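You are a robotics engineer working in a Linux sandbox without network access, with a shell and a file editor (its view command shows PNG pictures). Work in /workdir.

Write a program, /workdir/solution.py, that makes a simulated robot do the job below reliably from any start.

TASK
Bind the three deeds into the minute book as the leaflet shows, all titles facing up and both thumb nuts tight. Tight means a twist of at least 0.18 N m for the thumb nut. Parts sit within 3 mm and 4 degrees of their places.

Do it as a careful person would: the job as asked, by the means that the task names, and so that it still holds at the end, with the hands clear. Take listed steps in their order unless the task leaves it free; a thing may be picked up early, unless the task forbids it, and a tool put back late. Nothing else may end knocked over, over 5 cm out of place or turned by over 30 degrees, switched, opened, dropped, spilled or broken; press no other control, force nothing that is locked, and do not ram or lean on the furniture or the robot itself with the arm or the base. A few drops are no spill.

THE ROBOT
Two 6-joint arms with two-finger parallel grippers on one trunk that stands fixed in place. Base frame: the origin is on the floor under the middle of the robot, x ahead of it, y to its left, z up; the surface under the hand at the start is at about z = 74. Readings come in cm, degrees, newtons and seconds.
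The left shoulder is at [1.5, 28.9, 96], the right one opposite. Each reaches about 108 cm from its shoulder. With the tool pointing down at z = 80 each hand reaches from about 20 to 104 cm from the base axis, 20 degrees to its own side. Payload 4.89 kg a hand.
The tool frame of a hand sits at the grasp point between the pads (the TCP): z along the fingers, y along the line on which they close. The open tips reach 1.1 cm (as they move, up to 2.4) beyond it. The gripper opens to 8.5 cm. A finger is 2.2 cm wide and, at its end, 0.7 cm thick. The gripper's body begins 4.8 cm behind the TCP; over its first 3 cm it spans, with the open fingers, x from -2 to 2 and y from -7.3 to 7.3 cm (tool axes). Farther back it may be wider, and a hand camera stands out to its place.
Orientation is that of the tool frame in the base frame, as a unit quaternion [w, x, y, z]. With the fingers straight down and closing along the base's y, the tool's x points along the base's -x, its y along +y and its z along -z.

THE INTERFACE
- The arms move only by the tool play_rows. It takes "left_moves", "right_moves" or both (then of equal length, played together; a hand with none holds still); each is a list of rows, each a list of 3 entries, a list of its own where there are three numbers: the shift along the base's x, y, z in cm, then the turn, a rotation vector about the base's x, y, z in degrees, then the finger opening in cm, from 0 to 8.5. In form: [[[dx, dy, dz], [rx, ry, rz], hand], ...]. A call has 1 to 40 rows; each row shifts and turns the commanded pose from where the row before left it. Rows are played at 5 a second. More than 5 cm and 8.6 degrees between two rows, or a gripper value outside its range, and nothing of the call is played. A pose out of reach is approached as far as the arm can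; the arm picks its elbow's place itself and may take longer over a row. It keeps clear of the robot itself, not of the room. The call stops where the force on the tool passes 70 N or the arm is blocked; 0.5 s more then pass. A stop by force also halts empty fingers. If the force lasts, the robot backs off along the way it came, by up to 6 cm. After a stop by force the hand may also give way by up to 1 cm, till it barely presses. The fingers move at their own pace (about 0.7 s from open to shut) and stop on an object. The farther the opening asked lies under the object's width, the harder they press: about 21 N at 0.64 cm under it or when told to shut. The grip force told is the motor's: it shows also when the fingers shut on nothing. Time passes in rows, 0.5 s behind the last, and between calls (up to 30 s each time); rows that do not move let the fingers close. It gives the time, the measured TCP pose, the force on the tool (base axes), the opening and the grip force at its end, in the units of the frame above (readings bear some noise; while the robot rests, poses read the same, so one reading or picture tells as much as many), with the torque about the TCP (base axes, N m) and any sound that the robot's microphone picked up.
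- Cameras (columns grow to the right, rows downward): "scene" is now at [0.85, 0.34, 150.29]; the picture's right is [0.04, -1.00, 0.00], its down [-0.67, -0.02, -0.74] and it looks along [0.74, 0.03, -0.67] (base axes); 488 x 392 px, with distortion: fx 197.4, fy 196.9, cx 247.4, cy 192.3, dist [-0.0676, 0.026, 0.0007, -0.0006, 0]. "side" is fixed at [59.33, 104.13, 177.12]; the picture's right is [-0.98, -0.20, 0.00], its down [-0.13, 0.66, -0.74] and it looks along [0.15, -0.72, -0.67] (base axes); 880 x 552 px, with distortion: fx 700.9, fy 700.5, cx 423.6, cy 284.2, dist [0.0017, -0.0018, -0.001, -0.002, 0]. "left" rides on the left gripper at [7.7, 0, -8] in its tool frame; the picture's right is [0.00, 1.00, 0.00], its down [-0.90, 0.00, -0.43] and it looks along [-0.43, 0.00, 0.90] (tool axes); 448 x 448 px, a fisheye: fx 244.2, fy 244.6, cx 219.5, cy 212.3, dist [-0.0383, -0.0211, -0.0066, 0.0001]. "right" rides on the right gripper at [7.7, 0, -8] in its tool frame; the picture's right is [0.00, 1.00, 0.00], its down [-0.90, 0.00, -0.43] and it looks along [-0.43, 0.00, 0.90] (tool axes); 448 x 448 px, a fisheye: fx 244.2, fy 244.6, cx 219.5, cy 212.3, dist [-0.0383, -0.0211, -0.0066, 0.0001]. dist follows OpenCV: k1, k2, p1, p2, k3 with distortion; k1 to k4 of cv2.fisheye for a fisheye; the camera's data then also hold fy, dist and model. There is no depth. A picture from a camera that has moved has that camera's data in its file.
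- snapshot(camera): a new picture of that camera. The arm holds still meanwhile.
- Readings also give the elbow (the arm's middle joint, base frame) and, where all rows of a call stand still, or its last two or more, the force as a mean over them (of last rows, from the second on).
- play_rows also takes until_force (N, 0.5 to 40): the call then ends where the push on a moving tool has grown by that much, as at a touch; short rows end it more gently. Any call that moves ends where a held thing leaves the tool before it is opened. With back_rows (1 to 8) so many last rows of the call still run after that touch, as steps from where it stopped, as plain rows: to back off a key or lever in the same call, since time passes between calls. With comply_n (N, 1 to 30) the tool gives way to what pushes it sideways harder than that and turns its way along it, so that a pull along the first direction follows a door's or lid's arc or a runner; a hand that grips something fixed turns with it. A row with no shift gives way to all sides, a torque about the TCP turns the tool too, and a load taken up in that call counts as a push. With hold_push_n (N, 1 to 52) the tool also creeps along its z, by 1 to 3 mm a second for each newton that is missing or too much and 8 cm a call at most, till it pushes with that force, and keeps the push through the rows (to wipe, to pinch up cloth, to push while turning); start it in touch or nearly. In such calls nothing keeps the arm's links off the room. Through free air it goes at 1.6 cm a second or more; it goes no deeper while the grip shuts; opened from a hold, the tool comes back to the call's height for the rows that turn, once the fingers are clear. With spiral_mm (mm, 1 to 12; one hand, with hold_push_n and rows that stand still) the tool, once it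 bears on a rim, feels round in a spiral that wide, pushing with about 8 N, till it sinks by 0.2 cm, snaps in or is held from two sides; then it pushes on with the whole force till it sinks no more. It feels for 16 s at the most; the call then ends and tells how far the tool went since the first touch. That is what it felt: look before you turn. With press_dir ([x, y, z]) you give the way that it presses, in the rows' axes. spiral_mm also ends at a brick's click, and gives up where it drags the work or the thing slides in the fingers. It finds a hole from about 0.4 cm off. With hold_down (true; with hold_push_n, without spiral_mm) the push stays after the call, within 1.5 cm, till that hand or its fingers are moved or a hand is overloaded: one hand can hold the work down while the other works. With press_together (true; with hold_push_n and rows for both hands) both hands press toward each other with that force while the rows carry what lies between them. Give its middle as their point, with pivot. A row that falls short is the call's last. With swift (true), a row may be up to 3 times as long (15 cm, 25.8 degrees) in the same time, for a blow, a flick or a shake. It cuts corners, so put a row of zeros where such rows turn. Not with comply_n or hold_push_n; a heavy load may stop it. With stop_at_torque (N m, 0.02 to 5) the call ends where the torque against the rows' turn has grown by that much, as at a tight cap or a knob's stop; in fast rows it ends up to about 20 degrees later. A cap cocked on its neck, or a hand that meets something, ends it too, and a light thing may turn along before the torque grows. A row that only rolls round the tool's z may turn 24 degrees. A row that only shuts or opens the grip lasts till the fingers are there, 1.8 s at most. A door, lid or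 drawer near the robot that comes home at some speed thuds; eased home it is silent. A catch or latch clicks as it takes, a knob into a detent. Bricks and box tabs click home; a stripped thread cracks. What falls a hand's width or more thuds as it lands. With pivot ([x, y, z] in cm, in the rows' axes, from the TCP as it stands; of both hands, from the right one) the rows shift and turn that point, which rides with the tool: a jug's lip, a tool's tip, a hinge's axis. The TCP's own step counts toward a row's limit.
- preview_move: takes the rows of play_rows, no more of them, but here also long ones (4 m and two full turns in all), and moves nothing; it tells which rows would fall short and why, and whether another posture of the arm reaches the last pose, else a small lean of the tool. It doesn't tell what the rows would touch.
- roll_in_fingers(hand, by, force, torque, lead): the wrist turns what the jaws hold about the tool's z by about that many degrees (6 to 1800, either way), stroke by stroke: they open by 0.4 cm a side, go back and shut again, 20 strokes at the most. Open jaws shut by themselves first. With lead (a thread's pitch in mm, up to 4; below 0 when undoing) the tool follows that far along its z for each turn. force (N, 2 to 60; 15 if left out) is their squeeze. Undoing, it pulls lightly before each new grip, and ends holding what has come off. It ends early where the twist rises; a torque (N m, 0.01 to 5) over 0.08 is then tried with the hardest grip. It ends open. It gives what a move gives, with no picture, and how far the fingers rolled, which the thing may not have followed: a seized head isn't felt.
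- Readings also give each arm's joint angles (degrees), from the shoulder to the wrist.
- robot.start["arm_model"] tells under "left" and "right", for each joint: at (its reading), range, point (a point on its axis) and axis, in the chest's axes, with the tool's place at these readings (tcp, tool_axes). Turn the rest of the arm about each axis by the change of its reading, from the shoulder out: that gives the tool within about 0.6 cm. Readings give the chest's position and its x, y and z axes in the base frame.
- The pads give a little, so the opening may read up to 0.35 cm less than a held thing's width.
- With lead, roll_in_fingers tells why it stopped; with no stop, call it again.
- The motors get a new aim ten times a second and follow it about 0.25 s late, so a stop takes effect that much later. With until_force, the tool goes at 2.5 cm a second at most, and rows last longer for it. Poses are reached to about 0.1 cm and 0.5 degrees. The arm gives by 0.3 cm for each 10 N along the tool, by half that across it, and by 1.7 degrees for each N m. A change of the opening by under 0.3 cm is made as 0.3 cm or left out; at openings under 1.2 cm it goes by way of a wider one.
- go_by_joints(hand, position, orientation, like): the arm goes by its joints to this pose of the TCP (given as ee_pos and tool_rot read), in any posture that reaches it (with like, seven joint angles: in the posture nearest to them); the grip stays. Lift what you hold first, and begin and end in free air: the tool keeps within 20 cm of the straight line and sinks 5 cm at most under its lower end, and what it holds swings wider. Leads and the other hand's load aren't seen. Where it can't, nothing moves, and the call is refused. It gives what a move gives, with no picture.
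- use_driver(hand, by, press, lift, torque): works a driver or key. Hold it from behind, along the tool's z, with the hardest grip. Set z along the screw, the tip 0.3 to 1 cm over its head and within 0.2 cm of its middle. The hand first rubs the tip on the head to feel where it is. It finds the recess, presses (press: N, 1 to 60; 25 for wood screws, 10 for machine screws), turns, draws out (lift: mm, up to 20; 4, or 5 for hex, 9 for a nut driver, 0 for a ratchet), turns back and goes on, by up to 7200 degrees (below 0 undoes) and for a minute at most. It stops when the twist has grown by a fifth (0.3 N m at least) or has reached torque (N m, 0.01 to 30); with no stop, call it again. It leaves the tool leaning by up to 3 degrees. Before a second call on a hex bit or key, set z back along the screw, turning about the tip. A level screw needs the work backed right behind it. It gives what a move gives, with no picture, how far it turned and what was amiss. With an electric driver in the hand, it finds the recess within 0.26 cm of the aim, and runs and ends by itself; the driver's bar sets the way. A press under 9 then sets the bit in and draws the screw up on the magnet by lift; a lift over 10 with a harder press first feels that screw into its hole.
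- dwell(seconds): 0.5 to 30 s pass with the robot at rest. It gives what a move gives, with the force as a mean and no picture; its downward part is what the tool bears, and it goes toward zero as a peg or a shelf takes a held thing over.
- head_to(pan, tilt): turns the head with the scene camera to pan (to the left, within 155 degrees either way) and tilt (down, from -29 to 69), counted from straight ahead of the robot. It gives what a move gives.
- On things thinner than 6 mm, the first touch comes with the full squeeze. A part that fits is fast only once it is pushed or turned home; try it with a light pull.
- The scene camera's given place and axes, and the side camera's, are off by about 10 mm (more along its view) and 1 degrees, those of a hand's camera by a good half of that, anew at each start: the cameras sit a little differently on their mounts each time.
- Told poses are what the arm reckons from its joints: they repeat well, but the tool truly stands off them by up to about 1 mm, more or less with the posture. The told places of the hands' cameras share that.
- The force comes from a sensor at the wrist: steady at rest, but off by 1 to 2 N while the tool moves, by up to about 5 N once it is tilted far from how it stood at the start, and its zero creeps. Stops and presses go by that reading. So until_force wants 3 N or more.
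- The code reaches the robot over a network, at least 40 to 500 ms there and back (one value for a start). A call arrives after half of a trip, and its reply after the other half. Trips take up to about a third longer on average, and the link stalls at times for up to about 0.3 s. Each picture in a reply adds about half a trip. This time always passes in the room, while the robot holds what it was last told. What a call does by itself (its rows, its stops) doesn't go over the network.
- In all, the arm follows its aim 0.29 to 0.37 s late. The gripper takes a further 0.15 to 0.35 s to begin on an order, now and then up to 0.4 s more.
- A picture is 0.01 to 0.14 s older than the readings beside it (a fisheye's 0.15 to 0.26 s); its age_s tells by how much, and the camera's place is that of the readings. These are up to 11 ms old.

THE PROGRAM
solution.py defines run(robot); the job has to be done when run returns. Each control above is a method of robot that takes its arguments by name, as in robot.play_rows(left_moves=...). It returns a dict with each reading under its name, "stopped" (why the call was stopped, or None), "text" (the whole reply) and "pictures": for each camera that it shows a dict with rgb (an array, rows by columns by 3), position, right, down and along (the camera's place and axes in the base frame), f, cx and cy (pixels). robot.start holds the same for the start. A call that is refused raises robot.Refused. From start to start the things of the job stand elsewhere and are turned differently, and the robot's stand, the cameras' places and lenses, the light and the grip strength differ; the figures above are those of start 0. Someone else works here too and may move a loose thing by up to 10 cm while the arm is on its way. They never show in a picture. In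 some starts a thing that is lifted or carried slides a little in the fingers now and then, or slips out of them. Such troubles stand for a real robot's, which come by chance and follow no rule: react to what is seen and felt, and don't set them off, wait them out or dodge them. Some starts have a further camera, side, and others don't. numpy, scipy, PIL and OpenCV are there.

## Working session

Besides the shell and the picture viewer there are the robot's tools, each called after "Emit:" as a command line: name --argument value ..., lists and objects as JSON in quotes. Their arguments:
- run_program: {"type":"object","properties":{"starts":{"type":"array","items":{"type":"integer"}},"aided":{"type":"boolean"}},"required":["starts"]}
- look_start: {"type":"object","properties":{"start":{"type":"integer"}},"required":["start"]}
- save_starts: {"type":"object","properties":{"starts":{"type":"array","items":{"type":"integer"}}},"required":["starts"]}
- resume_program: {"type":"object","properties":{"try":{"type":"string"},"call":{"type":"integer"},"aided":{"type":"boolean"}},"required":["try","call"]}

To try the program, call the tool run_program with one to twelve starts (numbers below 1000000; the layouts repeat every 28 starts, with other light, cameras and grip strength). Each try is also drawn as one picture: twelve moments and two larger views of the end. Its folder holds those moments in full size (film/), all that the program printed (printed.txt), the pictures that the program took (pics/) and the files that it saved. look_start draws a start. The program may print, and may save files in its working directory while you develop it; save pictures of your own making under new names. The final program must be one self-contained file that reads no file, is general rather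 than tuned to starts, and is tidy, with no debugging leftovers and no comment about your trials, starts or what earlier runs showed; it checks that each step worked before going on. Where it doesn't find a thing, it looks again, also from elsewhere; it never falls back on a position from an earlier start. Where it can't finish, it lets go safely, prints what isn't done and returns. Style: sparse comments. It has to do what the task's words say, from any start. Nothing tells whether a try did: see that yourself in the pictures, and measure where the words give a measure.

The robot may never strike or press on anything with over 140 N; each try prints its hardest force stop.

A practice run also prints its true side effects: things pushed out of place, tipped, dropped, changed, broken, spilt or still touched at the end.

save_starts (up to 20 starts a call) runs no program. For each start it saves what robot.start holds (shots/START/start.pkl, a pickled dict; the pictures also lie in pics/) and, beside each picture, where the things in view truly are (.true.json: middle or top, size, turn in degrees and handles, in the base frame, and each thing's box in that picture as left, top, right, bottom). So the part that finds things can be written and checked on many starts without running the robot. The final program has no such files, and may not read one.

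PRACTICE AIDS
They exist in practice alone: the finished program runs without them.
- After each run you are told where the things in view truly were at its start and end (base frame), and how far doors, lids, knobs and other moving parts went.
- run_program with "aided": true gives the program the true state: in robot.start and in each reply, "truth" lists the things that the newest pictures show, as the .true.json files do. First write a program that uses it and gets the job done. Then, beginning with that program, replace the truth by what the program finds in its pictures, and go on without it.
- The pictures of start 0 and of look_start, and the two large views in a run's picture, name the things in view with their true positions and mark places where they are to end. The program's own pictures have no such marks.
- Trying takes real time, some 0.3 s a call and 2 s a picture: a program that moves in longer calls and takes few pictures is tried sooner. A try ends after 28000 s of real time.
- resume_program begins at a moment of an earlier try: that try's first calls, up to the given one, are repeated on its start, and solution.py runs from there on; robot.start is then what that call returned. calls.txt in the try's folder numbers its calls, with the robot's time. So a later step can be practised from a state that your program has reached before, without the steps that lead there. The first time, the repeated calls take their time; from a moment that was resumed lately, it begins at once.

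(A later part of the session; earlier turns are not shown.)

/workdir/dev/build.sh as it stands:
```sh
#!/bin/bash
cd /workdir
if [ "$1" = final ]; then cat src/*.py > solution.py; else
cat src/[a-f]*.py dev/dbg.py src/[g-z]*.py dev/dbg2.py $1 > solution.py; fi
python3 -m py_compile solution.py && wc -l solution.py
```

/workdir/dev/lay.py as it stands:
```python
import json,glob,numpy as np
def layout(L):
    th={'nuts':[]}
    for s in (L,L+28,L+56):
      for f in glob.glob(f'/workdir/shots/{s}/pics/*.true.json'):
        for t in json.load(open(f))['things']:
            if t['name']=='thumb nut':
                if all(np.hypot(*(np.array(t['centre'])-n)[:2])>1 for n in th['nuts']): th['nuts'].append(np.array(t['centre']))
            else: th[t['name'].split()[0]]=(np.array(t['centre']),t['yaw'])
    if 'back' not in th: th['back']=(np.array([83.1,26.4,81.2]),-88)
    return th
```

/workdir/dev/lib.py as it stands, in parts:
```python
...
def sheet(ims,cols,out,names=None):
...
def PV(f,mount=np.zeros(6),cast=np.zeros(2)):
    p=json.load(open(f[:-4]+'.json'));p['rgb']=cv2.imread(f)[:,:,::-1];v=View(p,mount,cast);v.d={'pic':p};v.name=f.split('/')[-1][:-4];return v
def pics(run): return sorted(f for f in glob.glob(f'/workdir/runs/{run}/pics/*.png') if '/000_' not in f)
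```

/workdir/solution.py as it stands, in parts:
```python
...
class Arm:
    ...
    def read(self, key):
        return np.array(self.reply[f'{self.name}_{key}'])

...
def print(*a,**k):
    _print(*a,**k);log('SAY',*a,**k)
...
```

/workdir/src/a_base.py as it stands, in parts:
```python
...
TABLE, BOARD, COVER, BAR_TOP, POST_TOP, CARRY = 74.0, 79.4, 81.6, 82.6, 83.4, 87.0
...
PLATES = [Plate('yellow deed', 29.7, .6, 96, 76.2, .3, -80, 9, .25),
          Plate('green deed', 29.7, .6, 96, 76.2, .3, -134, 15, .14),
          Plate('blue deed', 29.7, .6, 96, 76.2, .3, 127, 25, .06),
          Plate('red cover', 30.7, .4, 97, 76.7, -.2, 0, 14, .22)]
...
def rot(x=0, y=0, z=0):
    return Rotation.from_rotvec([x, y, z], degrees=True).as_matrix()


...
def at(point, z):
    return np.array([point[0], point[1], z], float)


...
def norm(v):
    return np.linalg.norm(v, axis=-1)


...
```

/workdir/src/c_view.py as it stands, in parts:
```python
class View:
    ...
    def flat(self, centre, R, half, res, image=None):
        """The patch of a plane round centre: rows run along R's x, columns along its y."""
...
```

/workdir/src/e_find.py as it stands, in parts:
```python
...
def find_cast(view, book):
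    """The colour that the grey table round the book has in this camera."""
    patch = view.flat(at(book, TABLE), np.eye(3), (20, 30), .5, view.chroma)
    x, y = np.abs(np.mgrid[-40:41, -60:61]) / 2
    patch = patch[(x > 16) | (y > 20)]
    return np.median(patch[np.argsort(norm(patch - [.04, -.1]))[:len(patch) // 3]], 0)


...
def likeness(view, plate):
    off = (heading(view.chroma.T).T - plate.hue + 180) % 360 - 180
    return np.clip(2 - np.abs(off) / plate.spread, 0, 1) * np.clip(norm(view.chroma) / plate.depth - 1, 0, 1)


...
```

```bash
cd /workdir && for f in runs/04[29]*/log.txt; do awk -v f=$f '/^STEP (lay|fetch|seize|tip_over|thread_bar|start_nut)/{s=$2} /^  t=.*left the tool/{if(s=="lay") print substr(f,6,12), $0}' $f; done | sed -E 's/dP.* g / g /' | cut -c1-230
```

```text
042_start343   t=135 l [ 85.11  45.8  107.85]  g 0.0 22.6 NOTOK q [-12  43   0  39  83  90 -15] stopped in row 6 (left hand): the held thing left the tool; the commanded pose is now the measured one
042_start346   t=68 r [ 84.92 -13.49 107.96]  g 0.0 23.2 NOTOK q [11 57  0 13 71 90 20] stopped in row 6 (right hand): the held thing left the tool; the commanded pose is now the measured one
042_start346   t=214 r [ 84.2   -4.39 105.94]  g 0.0 22.7 NOTOK q [17 59  0 14 78 92 27] stopped in row 5 (right hand): the held thing left the tool; the commanded pose is now the measured one
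042_start350   t=260 l [ 77.67  51.61 107.58]  g 0.0 17.8 NOTOK q [-18  31   0  60  91  90 -13] stopped in row 5 (left hand): the held thing left the tool; the commanded pose is now the measured one
042_start362   t=298 l [ 89.67  43.11 107.64]  g 0.0 30.5 NOTOK q [-10  56   0  16  72  90  -9] stopped in row 5 (left hand): the held thing left the tool; the commanded pose is now the measured one
049_start37/   t=147 l [ 88.6   55.65 107.9 ]  g 0.0 23.6 NOTOK q [-19  57   0  14  71  90 -34] stopped in row 6 (left hand): the held thing left the tool; the commanded pose is now the measured one
049_start37/   t=165 l [ 90.45  55.07 106.58]  g 0.0 26.3 NOTOK q [-18  59   0  12  73  89 -33] stopped in row 5 (left hand): the held thing left the tool; the commanded pose is now the measured one
049_start541   t=81 r [ 77.42 -14.27 108.45]  g 0.0 30.1 NOTOK q [10 44  0 36 74 87 26] stopped in row 6 (right hand): the held thing left the tool; the commanded pose is now the measured one
```

```bash
cd /workdir && awk 'length>120{print FILENAME":"FNR": "length}' src/*.py; python3 dev/fake.py 9 37 90 > w/f3.txt 2>&1; cat w/f3.txt | cut -c1-200; cp -r src w/src_052; dev/build.sh final
```

```text
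== layout 9 2 nuts
 DRAG clamp bar left 1.5;The deeds are bound and both nuts are tight.
t 956 calls 517 pics 50 []
== layout 37 2 nuts
 DRAG clamp bar left 1.5;The deeds are bound and both nuts are tight.
t 1022 calls 547 pics 56 []
== layout 90 2 nuts
 DRAG upright bar left 3; TOPPLED [-5.8  0.   2.2];The deeds are bound and both nuts are tight.
t 937 calls 513 pics 47 []
1225 solution.py
```

Emit:
run_program --starts '[412,413,414,415,416,417,418,419,420,421,422,423]'

```text
start 412: the program ran to its end; ended at 1044 s after 572 calls; force stops 0; side effects: none; picture: runs/052_start412/film.png
truly, at the start (base frame, cm): yellow punched deed middle [84.1, -12.6, 85.5], turned -6.0 degrees; green punched deed middle [84.0, 55.0, 85.5], turned -168.0 degrees; blue punched deed middle [85.1, -3.6, 85.5], turned -6.0 degrees; red book cover middle [82.0, 63.8, 86.0], turned -168.0 degrees; clamp bar middle [66.0, 31.1, 74.5], turned 93.0 degrees; thumb nut middle [66.8, 45.0, 74.8], turned -85.0 degrees; thumb nut middle [79.5, -20.3, 74.8], turned 151.0 degrees; back board middle [82.8, 23.9, 81.2], turned -91.0 degrees
truly, at the end (base frame, cm): yellow punched deed middle [82.9, 24.0, 79.7], turned -91.0 degrees; green punched deed middle [82.9, 24.0, 80.3], turned -91.0 degrees; blue punched deed middle [82.9, 24.0, 80.9], turned -91.0 degrees; red book cover middle [82.9, 24.0, 81.4], turned -91.0 degrees; clamp bar middle [92.1, 23.9, 82.1], turned -92.0 degrees; thumb nut middle [91.9, 19.8, 83.4], turned 172.0 degrees; thumb nut middle [92.1, 27.8, 83.4], turned -164.0 degrees
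the thumb nut was missed; trying again
The deeds are bound and both nuts are tight.

start 413: the program ran to its end; ended at 1184 s after 562 calls; force stops 0; side effects: none; picture: runs/052_start413/film.png
truly, at the start (base frame, cm): yellow punched deed middle [81.0, -19.3, 85.5], turned 2.0 degrees; green punched deed middle [79.6, 47.3, 85.5], turned -176.0 degrees; blue punched deed middle [80.6, -10.3, 85.5], turned 2.0 degrees; red book cover middle [78.9, 56.3, 86.0], turned -176.0 degrees; clamp bar middle [63.0, 18.9, 74.5], turned 75.0 degrees; thumb nut middle [63.3, 35.3, 74.8], turned -79.0 degrees; thumb nut middle [65.2, -3.3, 74.8], turned -50.0 degrees; deed holder middle [80.8, -14.8, 77.0], turned -88.0 degrees; back board middle [81.1, 17.8, 81.2], turned -84.0 degrees
truly, at the end (base frame, cm): yellow punched deed middle [81.1, 17.8, 79.7], turned -84.0 degrees; green punched deed middle [81.1, 17.7, 80.3], turned -84.0 degrees; blue punched deed middle [81.2, 17.8, 80.9], turned -84.0 degrees; red book cover middle [81.2, 17.8, 81.4], turned -84.0 degrees; clamp bar middle [90.3, 18.7, 82.1], turned 96.0 degrees; thumb nut middle [89.8, 22.7, 83.4], turned -117.0 degrees; thumb nut middle [90.7, 14.7, 83.4], turned -41.0 degrees; deed holder middle [79.2, 51.8, 77.0], turned -85.0 degrees
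The deeds are bound and both nuts are tight.

start 414: the program ran to its end; ended at 1042 s after 484 calls; force stops 0; side effects: none; picture: runs/052_start414/film.png
truly, at the start (base frame, cm): yellow punched deed middle [86.8, -19.3, 85.5], turned -1.0 degrees; green punched deed middle [92.3, 43.4, 85.5], turned 178.0 degrees; blue punched deed middle [86.9, -10.3, 85.5], turned -1.0 degrees; red book cover middle [92.7, 52.4, 86.0], turned 178.0 degrees; clamp bar middle [72.0, 9.0, 74.5], turned -99.0 degrees; thumb nut middle [71.6, 38.3, 74.8], turned 90.0 degrees; thumb nut middle [66.8, 5.8, 74.8], turned -41.0 degrees; back board middle [87.9, 15.9, 81.2], turned -95.0 degrees; deed holder middle [86.8, -14.8, 77.0], turned -91.0 degrees
truly, at the end (base frame, cm): yellow punched deed middle [87.8, 15.9, 79.7], turned -96.0 degrees; green punched deed middle [87.8, 15.9, 80.3], turned -96.0 degrees; blue punched deed middle [87.9, 15.9, 80.9], turned -96.0 degrees; red book cover middle [87.9, 16.0, 81.4], turned -96.0 degrees; clamp bar middle [97.0, 15.1, 82.1], turned -96.0 degrees; thumb nut middle [97.4, 19.1, 83.4], turned -26.0 degrees; thumb nut middle [96.6, 11.1, 83.4], turned -46.0 degrees
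the thumb nut was missed; trying again
The deeds are bound and both nuts are tight.

start 415: the program ran to its end; ended at 1110 s after 606 calls; force stops 0; side effects: none; picture: runs/052_start415/film.png
truly, at the start (base frame, cm): yellow punched deed middle [86.3, -20.3, 85.5], turned -7.0 degrees; green punched deed middle [88.1, 47.2, 85.5], turned -177.0 degrees; blue punched deed middle [87.3, -11.3, 85.5], turned -7.0 degrees; red book cover middle [87.7, 56.2, 86.0], turned -177.0 degrees; clamp bar middle [66.6, 2.2, 74.5], turned -114.0 degrees; thumb nut middle [71.6, 38.7, 74.8], turned 83.0 degrees; thumb nut middle [84.2, -4.0, 74.8], turned -79.0 degrees; back board middle [83.6, 17.7, 81.2], turned -91.0 degrees
truly, at the end (base frame, cm): yellow punched deed middle [83.6, 17.6, 79.7], turned -91.0 degrees; green punched deed middle [83.6, 17.5, 80.3], turned -91.0 degrees; blue punched deed middle [83.6, 17.6, 80.9], turned -91.0 degrees; red book cover middle [83.6, 17.7, 81.4], turned -91.0 degrees; clamp bar middle [92.8, 17.5, 82.1], turned -91.0 degrees; thumb nut middle [92.8, 21.4, 83.4], turned 96.0 degrees; thumb nut middle [92.7, 13.4, 83.4], turned 158.0 degrees
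the clamp bar is not where it was seen; trying again
The deeds are bound and both nuts are tight.

start 416: the program ran to its end; ended at 1348 s after 750 calls; force stops 0; side effects: none; picture: runs/052_start416/film.png
truly, at the start (base frame, cm): yellow punched deed middle [85.7, -21.2, 85.5], turned -3.0 degrees; green punched deed middle [79.7, 40.4, 85.5], turned 167.0 degrees; blue punched deed middle [86.2, -12.2, 85.5], turned -3.0 degrees; red book cover middle [81.7, 49.2, 86.0], turned 167.0 degrees; clamp bar middle [68.4, 2.7, 74.5], turned -77.0 degrees; thumb nut middle [72.5, 31.2, 74.8], turned 101.0 degrees; thumb nut middle [91.4, -34.6, 74.8], turned 110.0 degrees; back board middle [85.3, 11.6, 81.2], turned -90.0 degrees; deed holder middle [85.9, -16.7, 77.0], turned -93.0 degrees; deed holder middle [80.7, 44.8, 77.0], turned -103.0 degrees
truly, at the end (base frame, cm): yellow punched deed middle [85.2, 11.6, 79.7], turned -91.0 degrees; green punched deed middle [85.3, 11.5, 80.3], turned -91.0 degrees; blue punched deed middle [85.3, 11.7, 80.9], turned -91.0 degrees; red book cover middle [85.3, 11.7, 81.4], turned -91.0 degrees; clamp bar middle [94.5, 11.5, 82.1], turned -91.0 degrees; thumb nut middle [94.5, 15.5, 83.4], turned 88.0 degrees; thumb nut middle [94.4, 7.5, 83.4], turned 112.0 degrees; deed holder middle [80.7, 44.9, 77.0], turned -102.0 degrees
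The deeds are bound and both nuts are tight.

start 417: the program ran to its end; ended at 934 s after 477 calls; force stops 0; side effects: none; picture: runs/052_start417/film.png
truly, at the start (base frame, cm): yellow punched deed middle [84.5, -37.2, 85.5], turned 17.0 degrees; green punched deed middle [85.6, 30.5, 85.5], turned 164.0 degrees; blue punched deed middle [81.9, -28.5, 85.5], turned 17.0 degrees; red book cover middle [88.0, 39.1, 86.0], turned 164.0 degrees; clamp bar middle [66.3, 17.6, 74.5], turned 102.0 degrees; thumb nut middle [79.2, 22.7, 74.8], turned -27.0 degrees; thumb nut middle [80.5, -17.4, 74.8], turned -160.0 degrees; deed holder middle [83.2, -32.9, 77.0], turned -73.0 degrees; back board middle [83.5, 1.6, 81.2], turned -96.0 degrees
truly, at the end (base frame, cm): yellow punched deed middle [83.5, 1.6, 79.7], turned -96.0 degrees; green punched deed middle [83.6, 1.7, 80.3], turned -96.0 degrees; blue punched deed middle [83.6, 1.7, 80.9], turned -96.0 degrees; red book cover middle [83.6, 1.7, 81.4], turned -96.0 degrees; clamp bar middle [92.8, 0.7, 82.1], turned 84.0 degrees; thumb nut middle [93.1, 4.7, 83.4], turned 40.0 degrees; thumb nut middle [92.3, -3.3, 83.4], turned 166.0 degrees
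the left arm did not get through (stopped in row 5 (left hand): the held thing left the tool; the commanded pose is now the measured one); trying again
The deeds are bound and both nuts are tight.

start 418: the program ran to its end; ended at 1546 s after 784 calls; force stops 0; side effects: none; picture: runs/052_start418/film.png
truly, at the start (base frame, cm): yellow punched deed middle [74.1, -28.9, 85.5], turned -6.0 degrees; green punched deed middle [91.2, 34.0, 85.5], turned 180.0 degrees; blue punched deed middle [75.0, -19.9, 85.5], turned -6.0 degrees; red book cover middle [91.3, 43.0, 86.0], turned 180.0 degrees; clamp bar middle [66.0, 6.2, 74.5], turned 77.0 degrees; thumb nut middle [89.2, 25.5, 74.8], turned -80.0 degrees; thumb nut middle [63.5, -5.4, 74.8], turned 174.0 degrees; deed holder middle [74.5, -24.4, 77.0], turned -96.0 degrees; back board middle [82.3, 5.5, 81.2], turned -96.0 degrees
truly, at the end (base frame, cm): yellow punched deed middle [82.4, 5.5, 79.7], turned -96.0 degrees; green punched deed middle [82.4, 5.5, 80.3], turned -96.0 degrees; blue punched deed middle [82.4, 5.4, 80.9], turned -96.0 degrees; red book cover middle [82.4, 5.5, 81.4], turned -96.0 degrees; clamp bar middle [91.5, 4.5, 82.1], turned 84.0 degrees; thumb nut middle [91.9, 8.4, 83.4], turned 175.0 degrees; thumb nut middle [91.0, 0.5, 83.4], turned -150.0 degrees
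The deeds are bound and both nuts are tight.

start 419: the program ran to its end; ended at 1139 s after 649 calls; force stops 0; side effects: none; picture: runs/052_start419/film.png
truly, at the start (base frame, cm): yellow punched deed middle [93.6, -24.4, 85.5], turned 13.0 degrees; green punched deed middle [83.3, 37.3, 85.5], turned -168.0 degrees; blue punched deed middle [91.5, -15.6, 85.5], turned 13.0 degrees; red book cover middle [81.3, 46.0, 86.0], turned -168.0 degrees; clamp bar middle [71.6, 12.5, 74.5], turned -89.0 degrees; thumb nut middle [67.3, 12.1, 74.8], turned -91.0 degrees; thumb nut middle [67.3, 3.2, 74.8], turned -59.0 degrees; back board middle [86.7, 14.2, 81.2], turned -89.0 degrees; deed holder middle [92.5, -20.0, 77.0], turned -77.0 degrees
truly, at the end (base frame, cm): yellow punched deed middle [86.6, 14.1, 79.7], turned -89.0 degrees; green punched deed middle [86.6, 14.2, 80.3], turned -89.0 degrees; blue punched deed middle [86.6, 14.1, 80.9], turned -89.0 degrees; red book cover middle [86.7, 14.2, 81.4], turned -89.0 degrees; clamp bar middle [95.8, 14.3, 82.1], turned -89.0 degrees; thumb nut middle [95.9, 10.3, 83.4], turned -111.0 degrees; thumb nut middle [95.8, 18.3, 83.4], turned -81.0 degrees
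The deeds are bound and both nuts are tight.

start 420: the program ran to its end; ended at 900 s after 477 calls; force stops 0; side effects: none; picture: runs/052_start420/film.png
truly, at the start (base frame, cm): yellow punched deed middle [83.1, -32.5, 85.5], turned 1.0 degrees; green punched deed middle [82.8, 27.3, 85.5], turned 175.0 degrees; blue punched deed middle [83.0, -23.5, 85.5], turned 1.0 degrees; red book cover middle [83.6, 36.3, 86.0], turned 175.0 degrees; clamp bar middle [67.6, 12.8, 74.5], turned -95.0 degrees; thumb nut middle [86.3, 48.9, 74.8], turned -99.0 degrees; thumb nut middle [88.4, -16.8, 74.8], turned 90.0 degrees; deed holder middle [83.0, -28.0, 77.0], turned -89.0 degrees; back board middle [86.4, 4.0, 81.2], turned -95.0 degrees
truly, at the end (base frame, cm): yellow punched deed middle [86.4, 4.1, 79.7], turned -95.0 degrees; green punched deed middle [86.4, 4.1, 80.3], turned -95.0 degrees; blue punched deed middle [86.4, 4.1, 80.9], turned -95.0 degrees; red book cover middle [86.5, 4.1, 81.4], turned -95.0 degrees; clamp bar middle [95.6, 3.3, 82.1], turned -95.0 degrees; thumb nut middle [95.9, 7.3, 83.4], turned -152.0 degrees; thumb nut middle [95.2, -0.7, 83.4], turned 6.0 degrees
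The deeds are bound and both nuts are tight.

start 421: the program ran to its end; ended at 1038 s after 494 calls; force stops 0; side effects: none; picture: runs/052_start421/film.png
truly, at the start (base frame, cm): yellow punched deed middle [83.1, -16.9, 85.5], turned -3.0 degrees; green punched deed middle [81.1, 47.9, 85.5], turned -172.0 degrees; blue punched deed middle [83.5, -7.9, 85.5], turned -3.0 degrees; red book cover middle [79.8, 56.9, 86.0], turned -172.0 degrees; clamp bar middle [66.1, 20.5, 74.5], turned 109.0 degrees; thumb nut middle [71.5, 39.9, 74.8], turned 42.0 degrees; thumb nut middle [91.0, 1.9, 74.8], turned 10.0 degrees; back board middle [83.2, 19.9, 81.2], turned -89.0 degrees
truly, at the end (base frame, cm): yellow punched deed middle [83.2, 19.8, 79.7], turned -90.0 degrees; green punched deed middle [83.3, 19.8, 80.3], turned -90.0 degrees; blue punched deed middle [83.3, 19.8, 80.9], turned -90.0 degrees; red book cover middle [83.3, 19.8, 81.4], turned -90.0 degrees; clamp bar middle [92.4, 19.8, 82.1], turned 90.0 degrees; thumb nut middle [92.4, 23.9, 83.4], turned 95.0 degrees; thumb nut middle [92.4, 15.9, 83.4], turned -13.0 degrees; deed holder middle [80.5, 52.4, 77.0], turned -82.0 degrees
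the left arm did not get through (stopped in row 6 (left hand): the held thing left the tool; the commanded pose is now the measured one); trying again
the left arm did not get through (stopped in row 6 (left hand): the held thing left the tool; the commanded pose is now the measured one); trying again
The deeds are bound and both nuts are tight.

start 422: the program ran to its end; ended at 1073 s after 596 calls; force stops 0; side effects: none; picture: runs/052_start422/film.png
truly, at the start (base frame, cm): yellow punched deed middle [75.4, -2.9, 85.5], turned -5.0 degrees; green punched deed middle [81.1, 58.4, 85.5], turned 177.0 degrees; blue punched deed middle [76.2, 6.1, 85.5], turned -5.0 degrees; red book cover middle [81.5, 67.4, 86.0], turned 177.0 degrees; clamp bar middle [63.9, 30.1, 74.5], turned -86.0 degrees; thumb nut middle [73.7, 48.6, 74.8], turned -57.0 degrees; thumb nut middle [58.2, 20.3, 74.8], turned -66.0 degrees; deed holder middle [75.8, 1.6, 77.0], turned -95.0 degrees; back board middle [79.5, 28.6, 81.2], turned -89.0 degrees
truly, at the end (base frame, cm): yellow punched deed middle [79.5, 28.5, 79.7], turned -89.0 degrees; green punched deed middle [79.6, 28.6, 80.3], turned -89.0 degrees; blue punched deed middle [79.5, 28.6, 80.9], turned -89.0 degrees; red book cover middle [79.5, 28.6, 81.4], turned -89.0 degrees; clamp bar middle [88.7, 28.7, 82.1], turned -89.0 degrees; thumb nut middle [88.7, 32.7, 83.4], turned -167.0 degrees; thumb nut middle [88.7, 24.7, 83.4], turned -76.0 degrees
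The deeds are bound and both nuts are tight.

start 423: the program ran to its end; ended at 1241 s after 681 calls; force stops 0; side effects: none; picture: runs/052_start423/film.png
truly, at the start (base frame, cm): yellow punched deed middle [84.0, -22.1, 85.5], turned -21.0 degrees; green punched deed middle [87.3, 43.8, 85.5], turned 177.0 degrees; blue punched deed middle [87.1, -13.6, 85.5], turned -21.0 degrees; red book cover middle [87.7, 52.8, 86.0], turned 177.0 degrees; clamp bar middle [65.2, 17.5, 74.5], turned -83.0 degrees; thumb nut middle [68.8, 38.7, 74.8], turned -128.0 degrees; thumb nut middle [63.7, -0.2, 74.8], turned 150.0 degrees; back board middle [83.1, 16.4, 81.2], turned -92.0 degrees; deed holder middle [85.6, -17.9, 77.0], turned -111.0 degrees; deed holder middle [87.5, 48.3, 77.0], turned -93.0 degrees
truly, at the end (base frame, cm): yellow punched deed middle [83.1, 16.3, 79.7], turned -92.0 degrees; green punched deed middle [83.1, 16.4, 80.3], turned -92.0 degrees; blue punched deed middle [83.0, 16.4, 80.9], turned -92.0 degrees; red book cover middle [83.1, 16.4, 81.4], turned -92.0 degrees; clamp bar middle [92.3, 16.1, 82.1], turned -93.0 degrees; thumb nut middle [92.4, 20.0, 83.4], turned -142.0 degrees; thumb nut middle [92.1, 12.0, 83.4], turned 159.0 degrees
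the left arm did not get through (stopped in row 6 (left hand): the held thing left the tool; the commanded pose is now the measured one); trying again
the left arm did not get through (stopped in row 1 (left hand): the held thing left the tool; the commanded pose is now the measured one); trying again
The deeds are bound and both nuts are tight.
```

```bash
cd /workdir; cmp solution.py runs/052_start423/solution.py && echo same; grep -nE '#|open\(|pickle|truth|imwrite|log\(.*flush|print\(' solution.py | cut -c1-170; python3 - <<'E'
import ast,re
s=open('/workdir/solution.py').read();t=ast.parse(s)
names=[n.name for n in ast.walk(t) if isinstance(n,(ast.FunctionDef,ast.ClassDef))]+[x.id for n in t.body if isinstance(n,ast.Assign) for g in n.targets for x in ast.walk(g) if isinstance(x,ast.Name)]+[(a.asname or a.name) for n in t.body if isinstance(n,(ast.Import,ast.ImportFrom)) for a in n.names]
print('unused:',[n for n in set(names) if len(re.findall(r'\b'+n+r'\b',s))<2])
E
```

```text
same
23:# top and holes are heights in the rack; rim leads from the colour's border to the middle of the top edge.
29:# low is the fingertips' height over the ground; rolls and shifts are the liberties that a grip may take.
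255:        time.sleep(.5)  # a picture is older than its pose, so the hand must have come to rest
645:    # The deeds and the cover
776:            print(f'{trouble}; letting go')
803:    # The clamp bar and the nuts
1200:                print(f'{trouble}; ' + ('trying again' if left else 'no more tries'))
1223:                print('Not done:', ', '.join(name for name, *_ in steps[i:]))
1225:    print('The deeds are bound and both nuts are tight.')
unused: []
```

View /workdir/runs/052_start423/film.png

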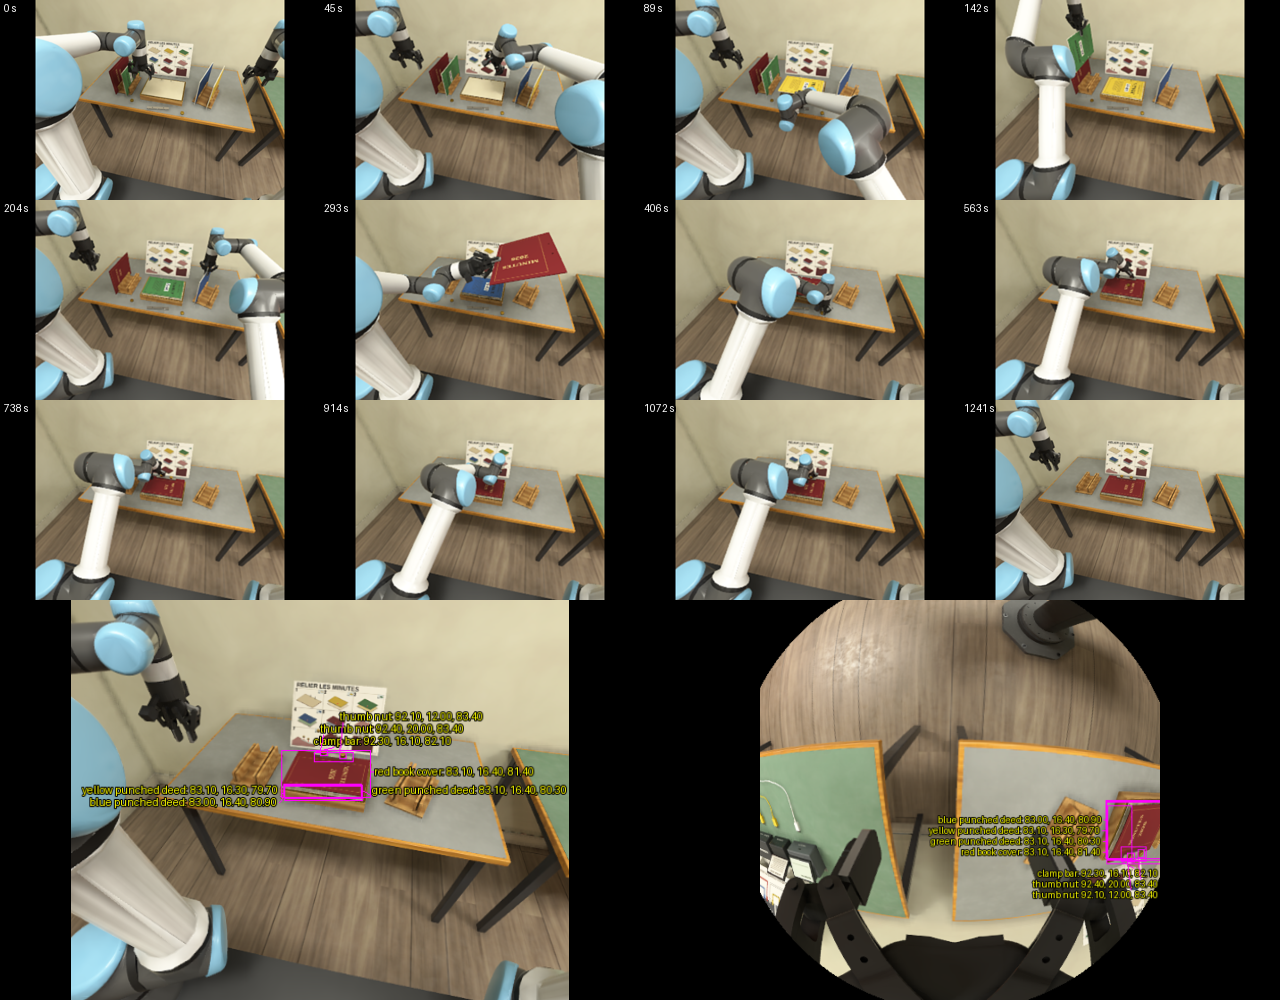

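```bash
cd /workdir && cat > dev/t41.py <<'E'
exec(open('dev/lib.py').read())
from lay import layout
ims,names=[],[]
for S in range(412,424):
    c,y=layout(S%28)['back'];B=rot(z=(y+180)%180-90);vs=[PV(f) for f in pics(f'052_start{S}')]
    cast=find_cast(vs[0],at(c,BOARD));vs=[PV(f,cast=cast) for f in pics(f'052_start{S}')]
    vs=[v for v in vs if norm((v.eye-c)[:2])<14]
    for k,p in enumerate(PLATES):
        sc=[v.flat(at(c,80+.6*k),B,(9,13),.5,likeness(v,p)).mean() for v in vs]
        v=vs[int(np.argmax(sc))];ims.append(v.flat(at(c,82),B,(13,18),.18));names.append(f'{S} {p.name[:5]}')
sheet(ims,8,'w/titles.png',names)
ims,names=[],[]
for S in (412,414,415):
    fs=pics(f'052_start{S}');c,y=layout(S%28)['back']
    n=[i for i,f in enumerate(fs) if i>24 and PV(f).eye[2]>116][-6:]
    for i in n: ims.append(PV(fs[i]).flat(at(c,75)-[6,0,0],np.eye(3),(26,42),.3));names.append(f'{S} pic {i}')
    for _ in range(6-len(n)): ims.append(np.zeros((5,5,3)));names.append('')
sheet(ims,6,'w/misses.png',names)
E
python3 dev/t41.py
```

```text
(no output)
```

View /workdir/w/titles.png

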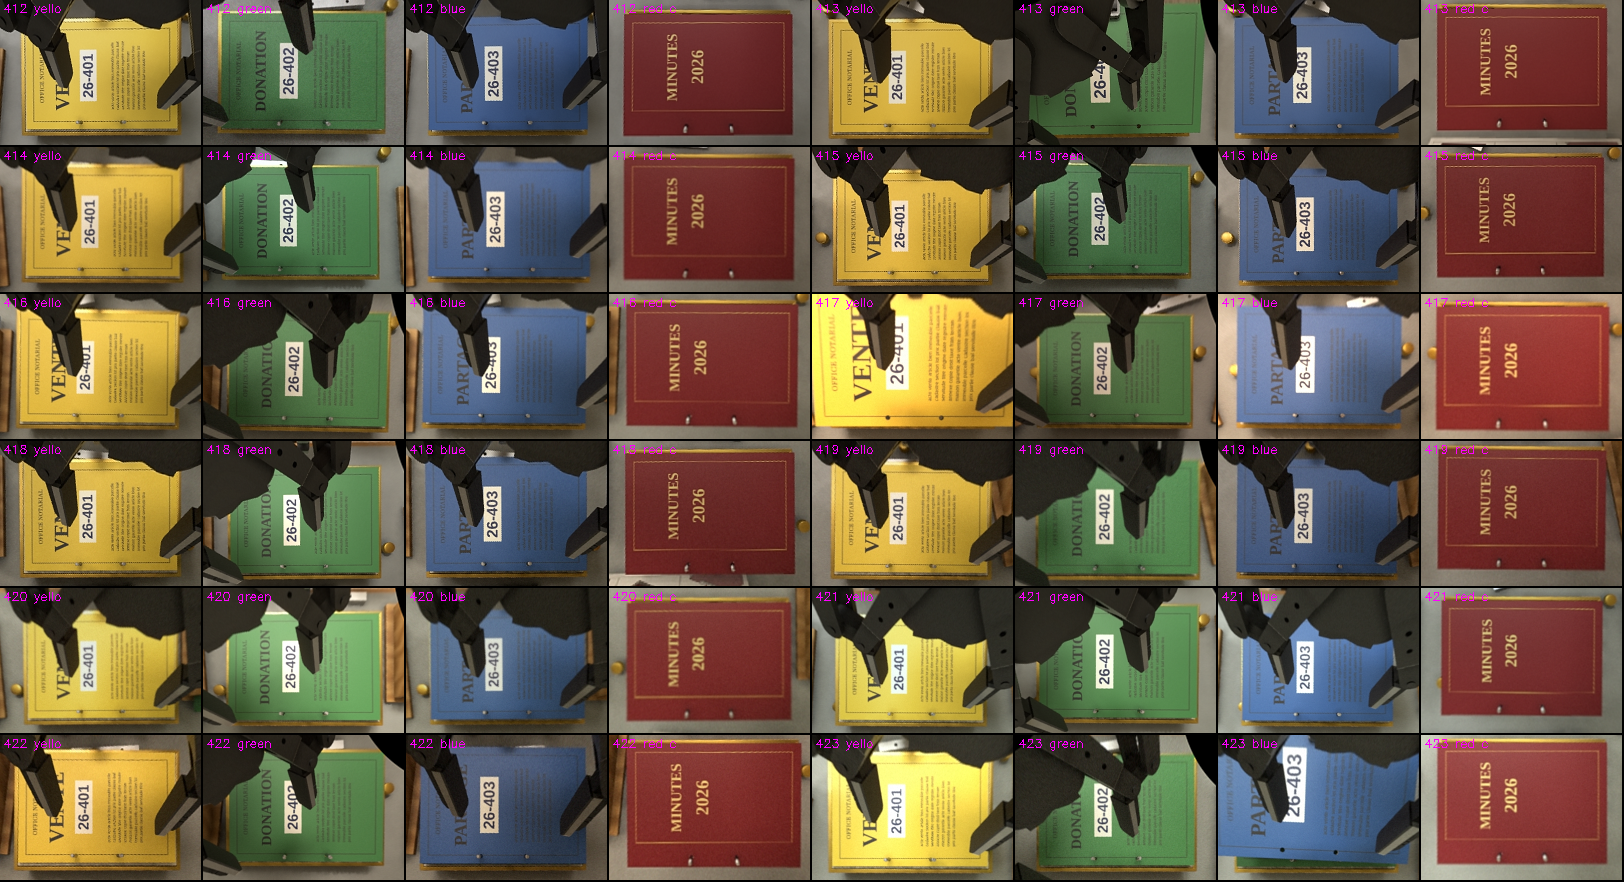

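View /workdir/w/misses.png

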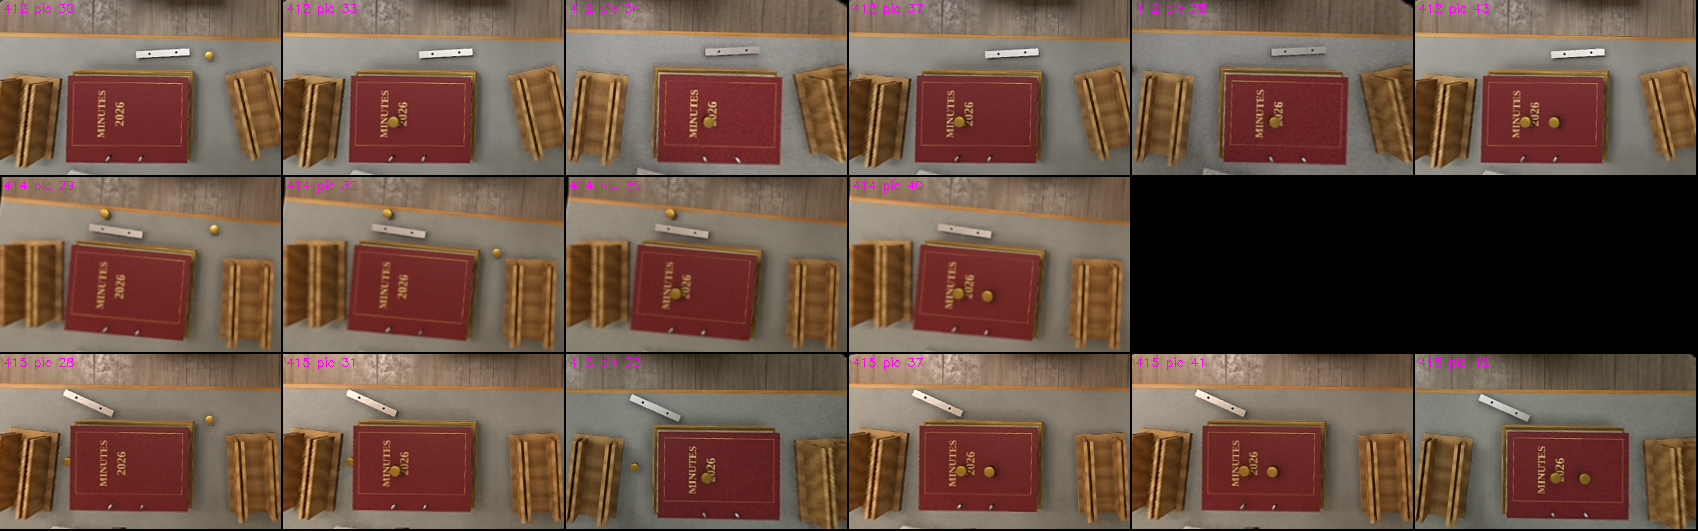

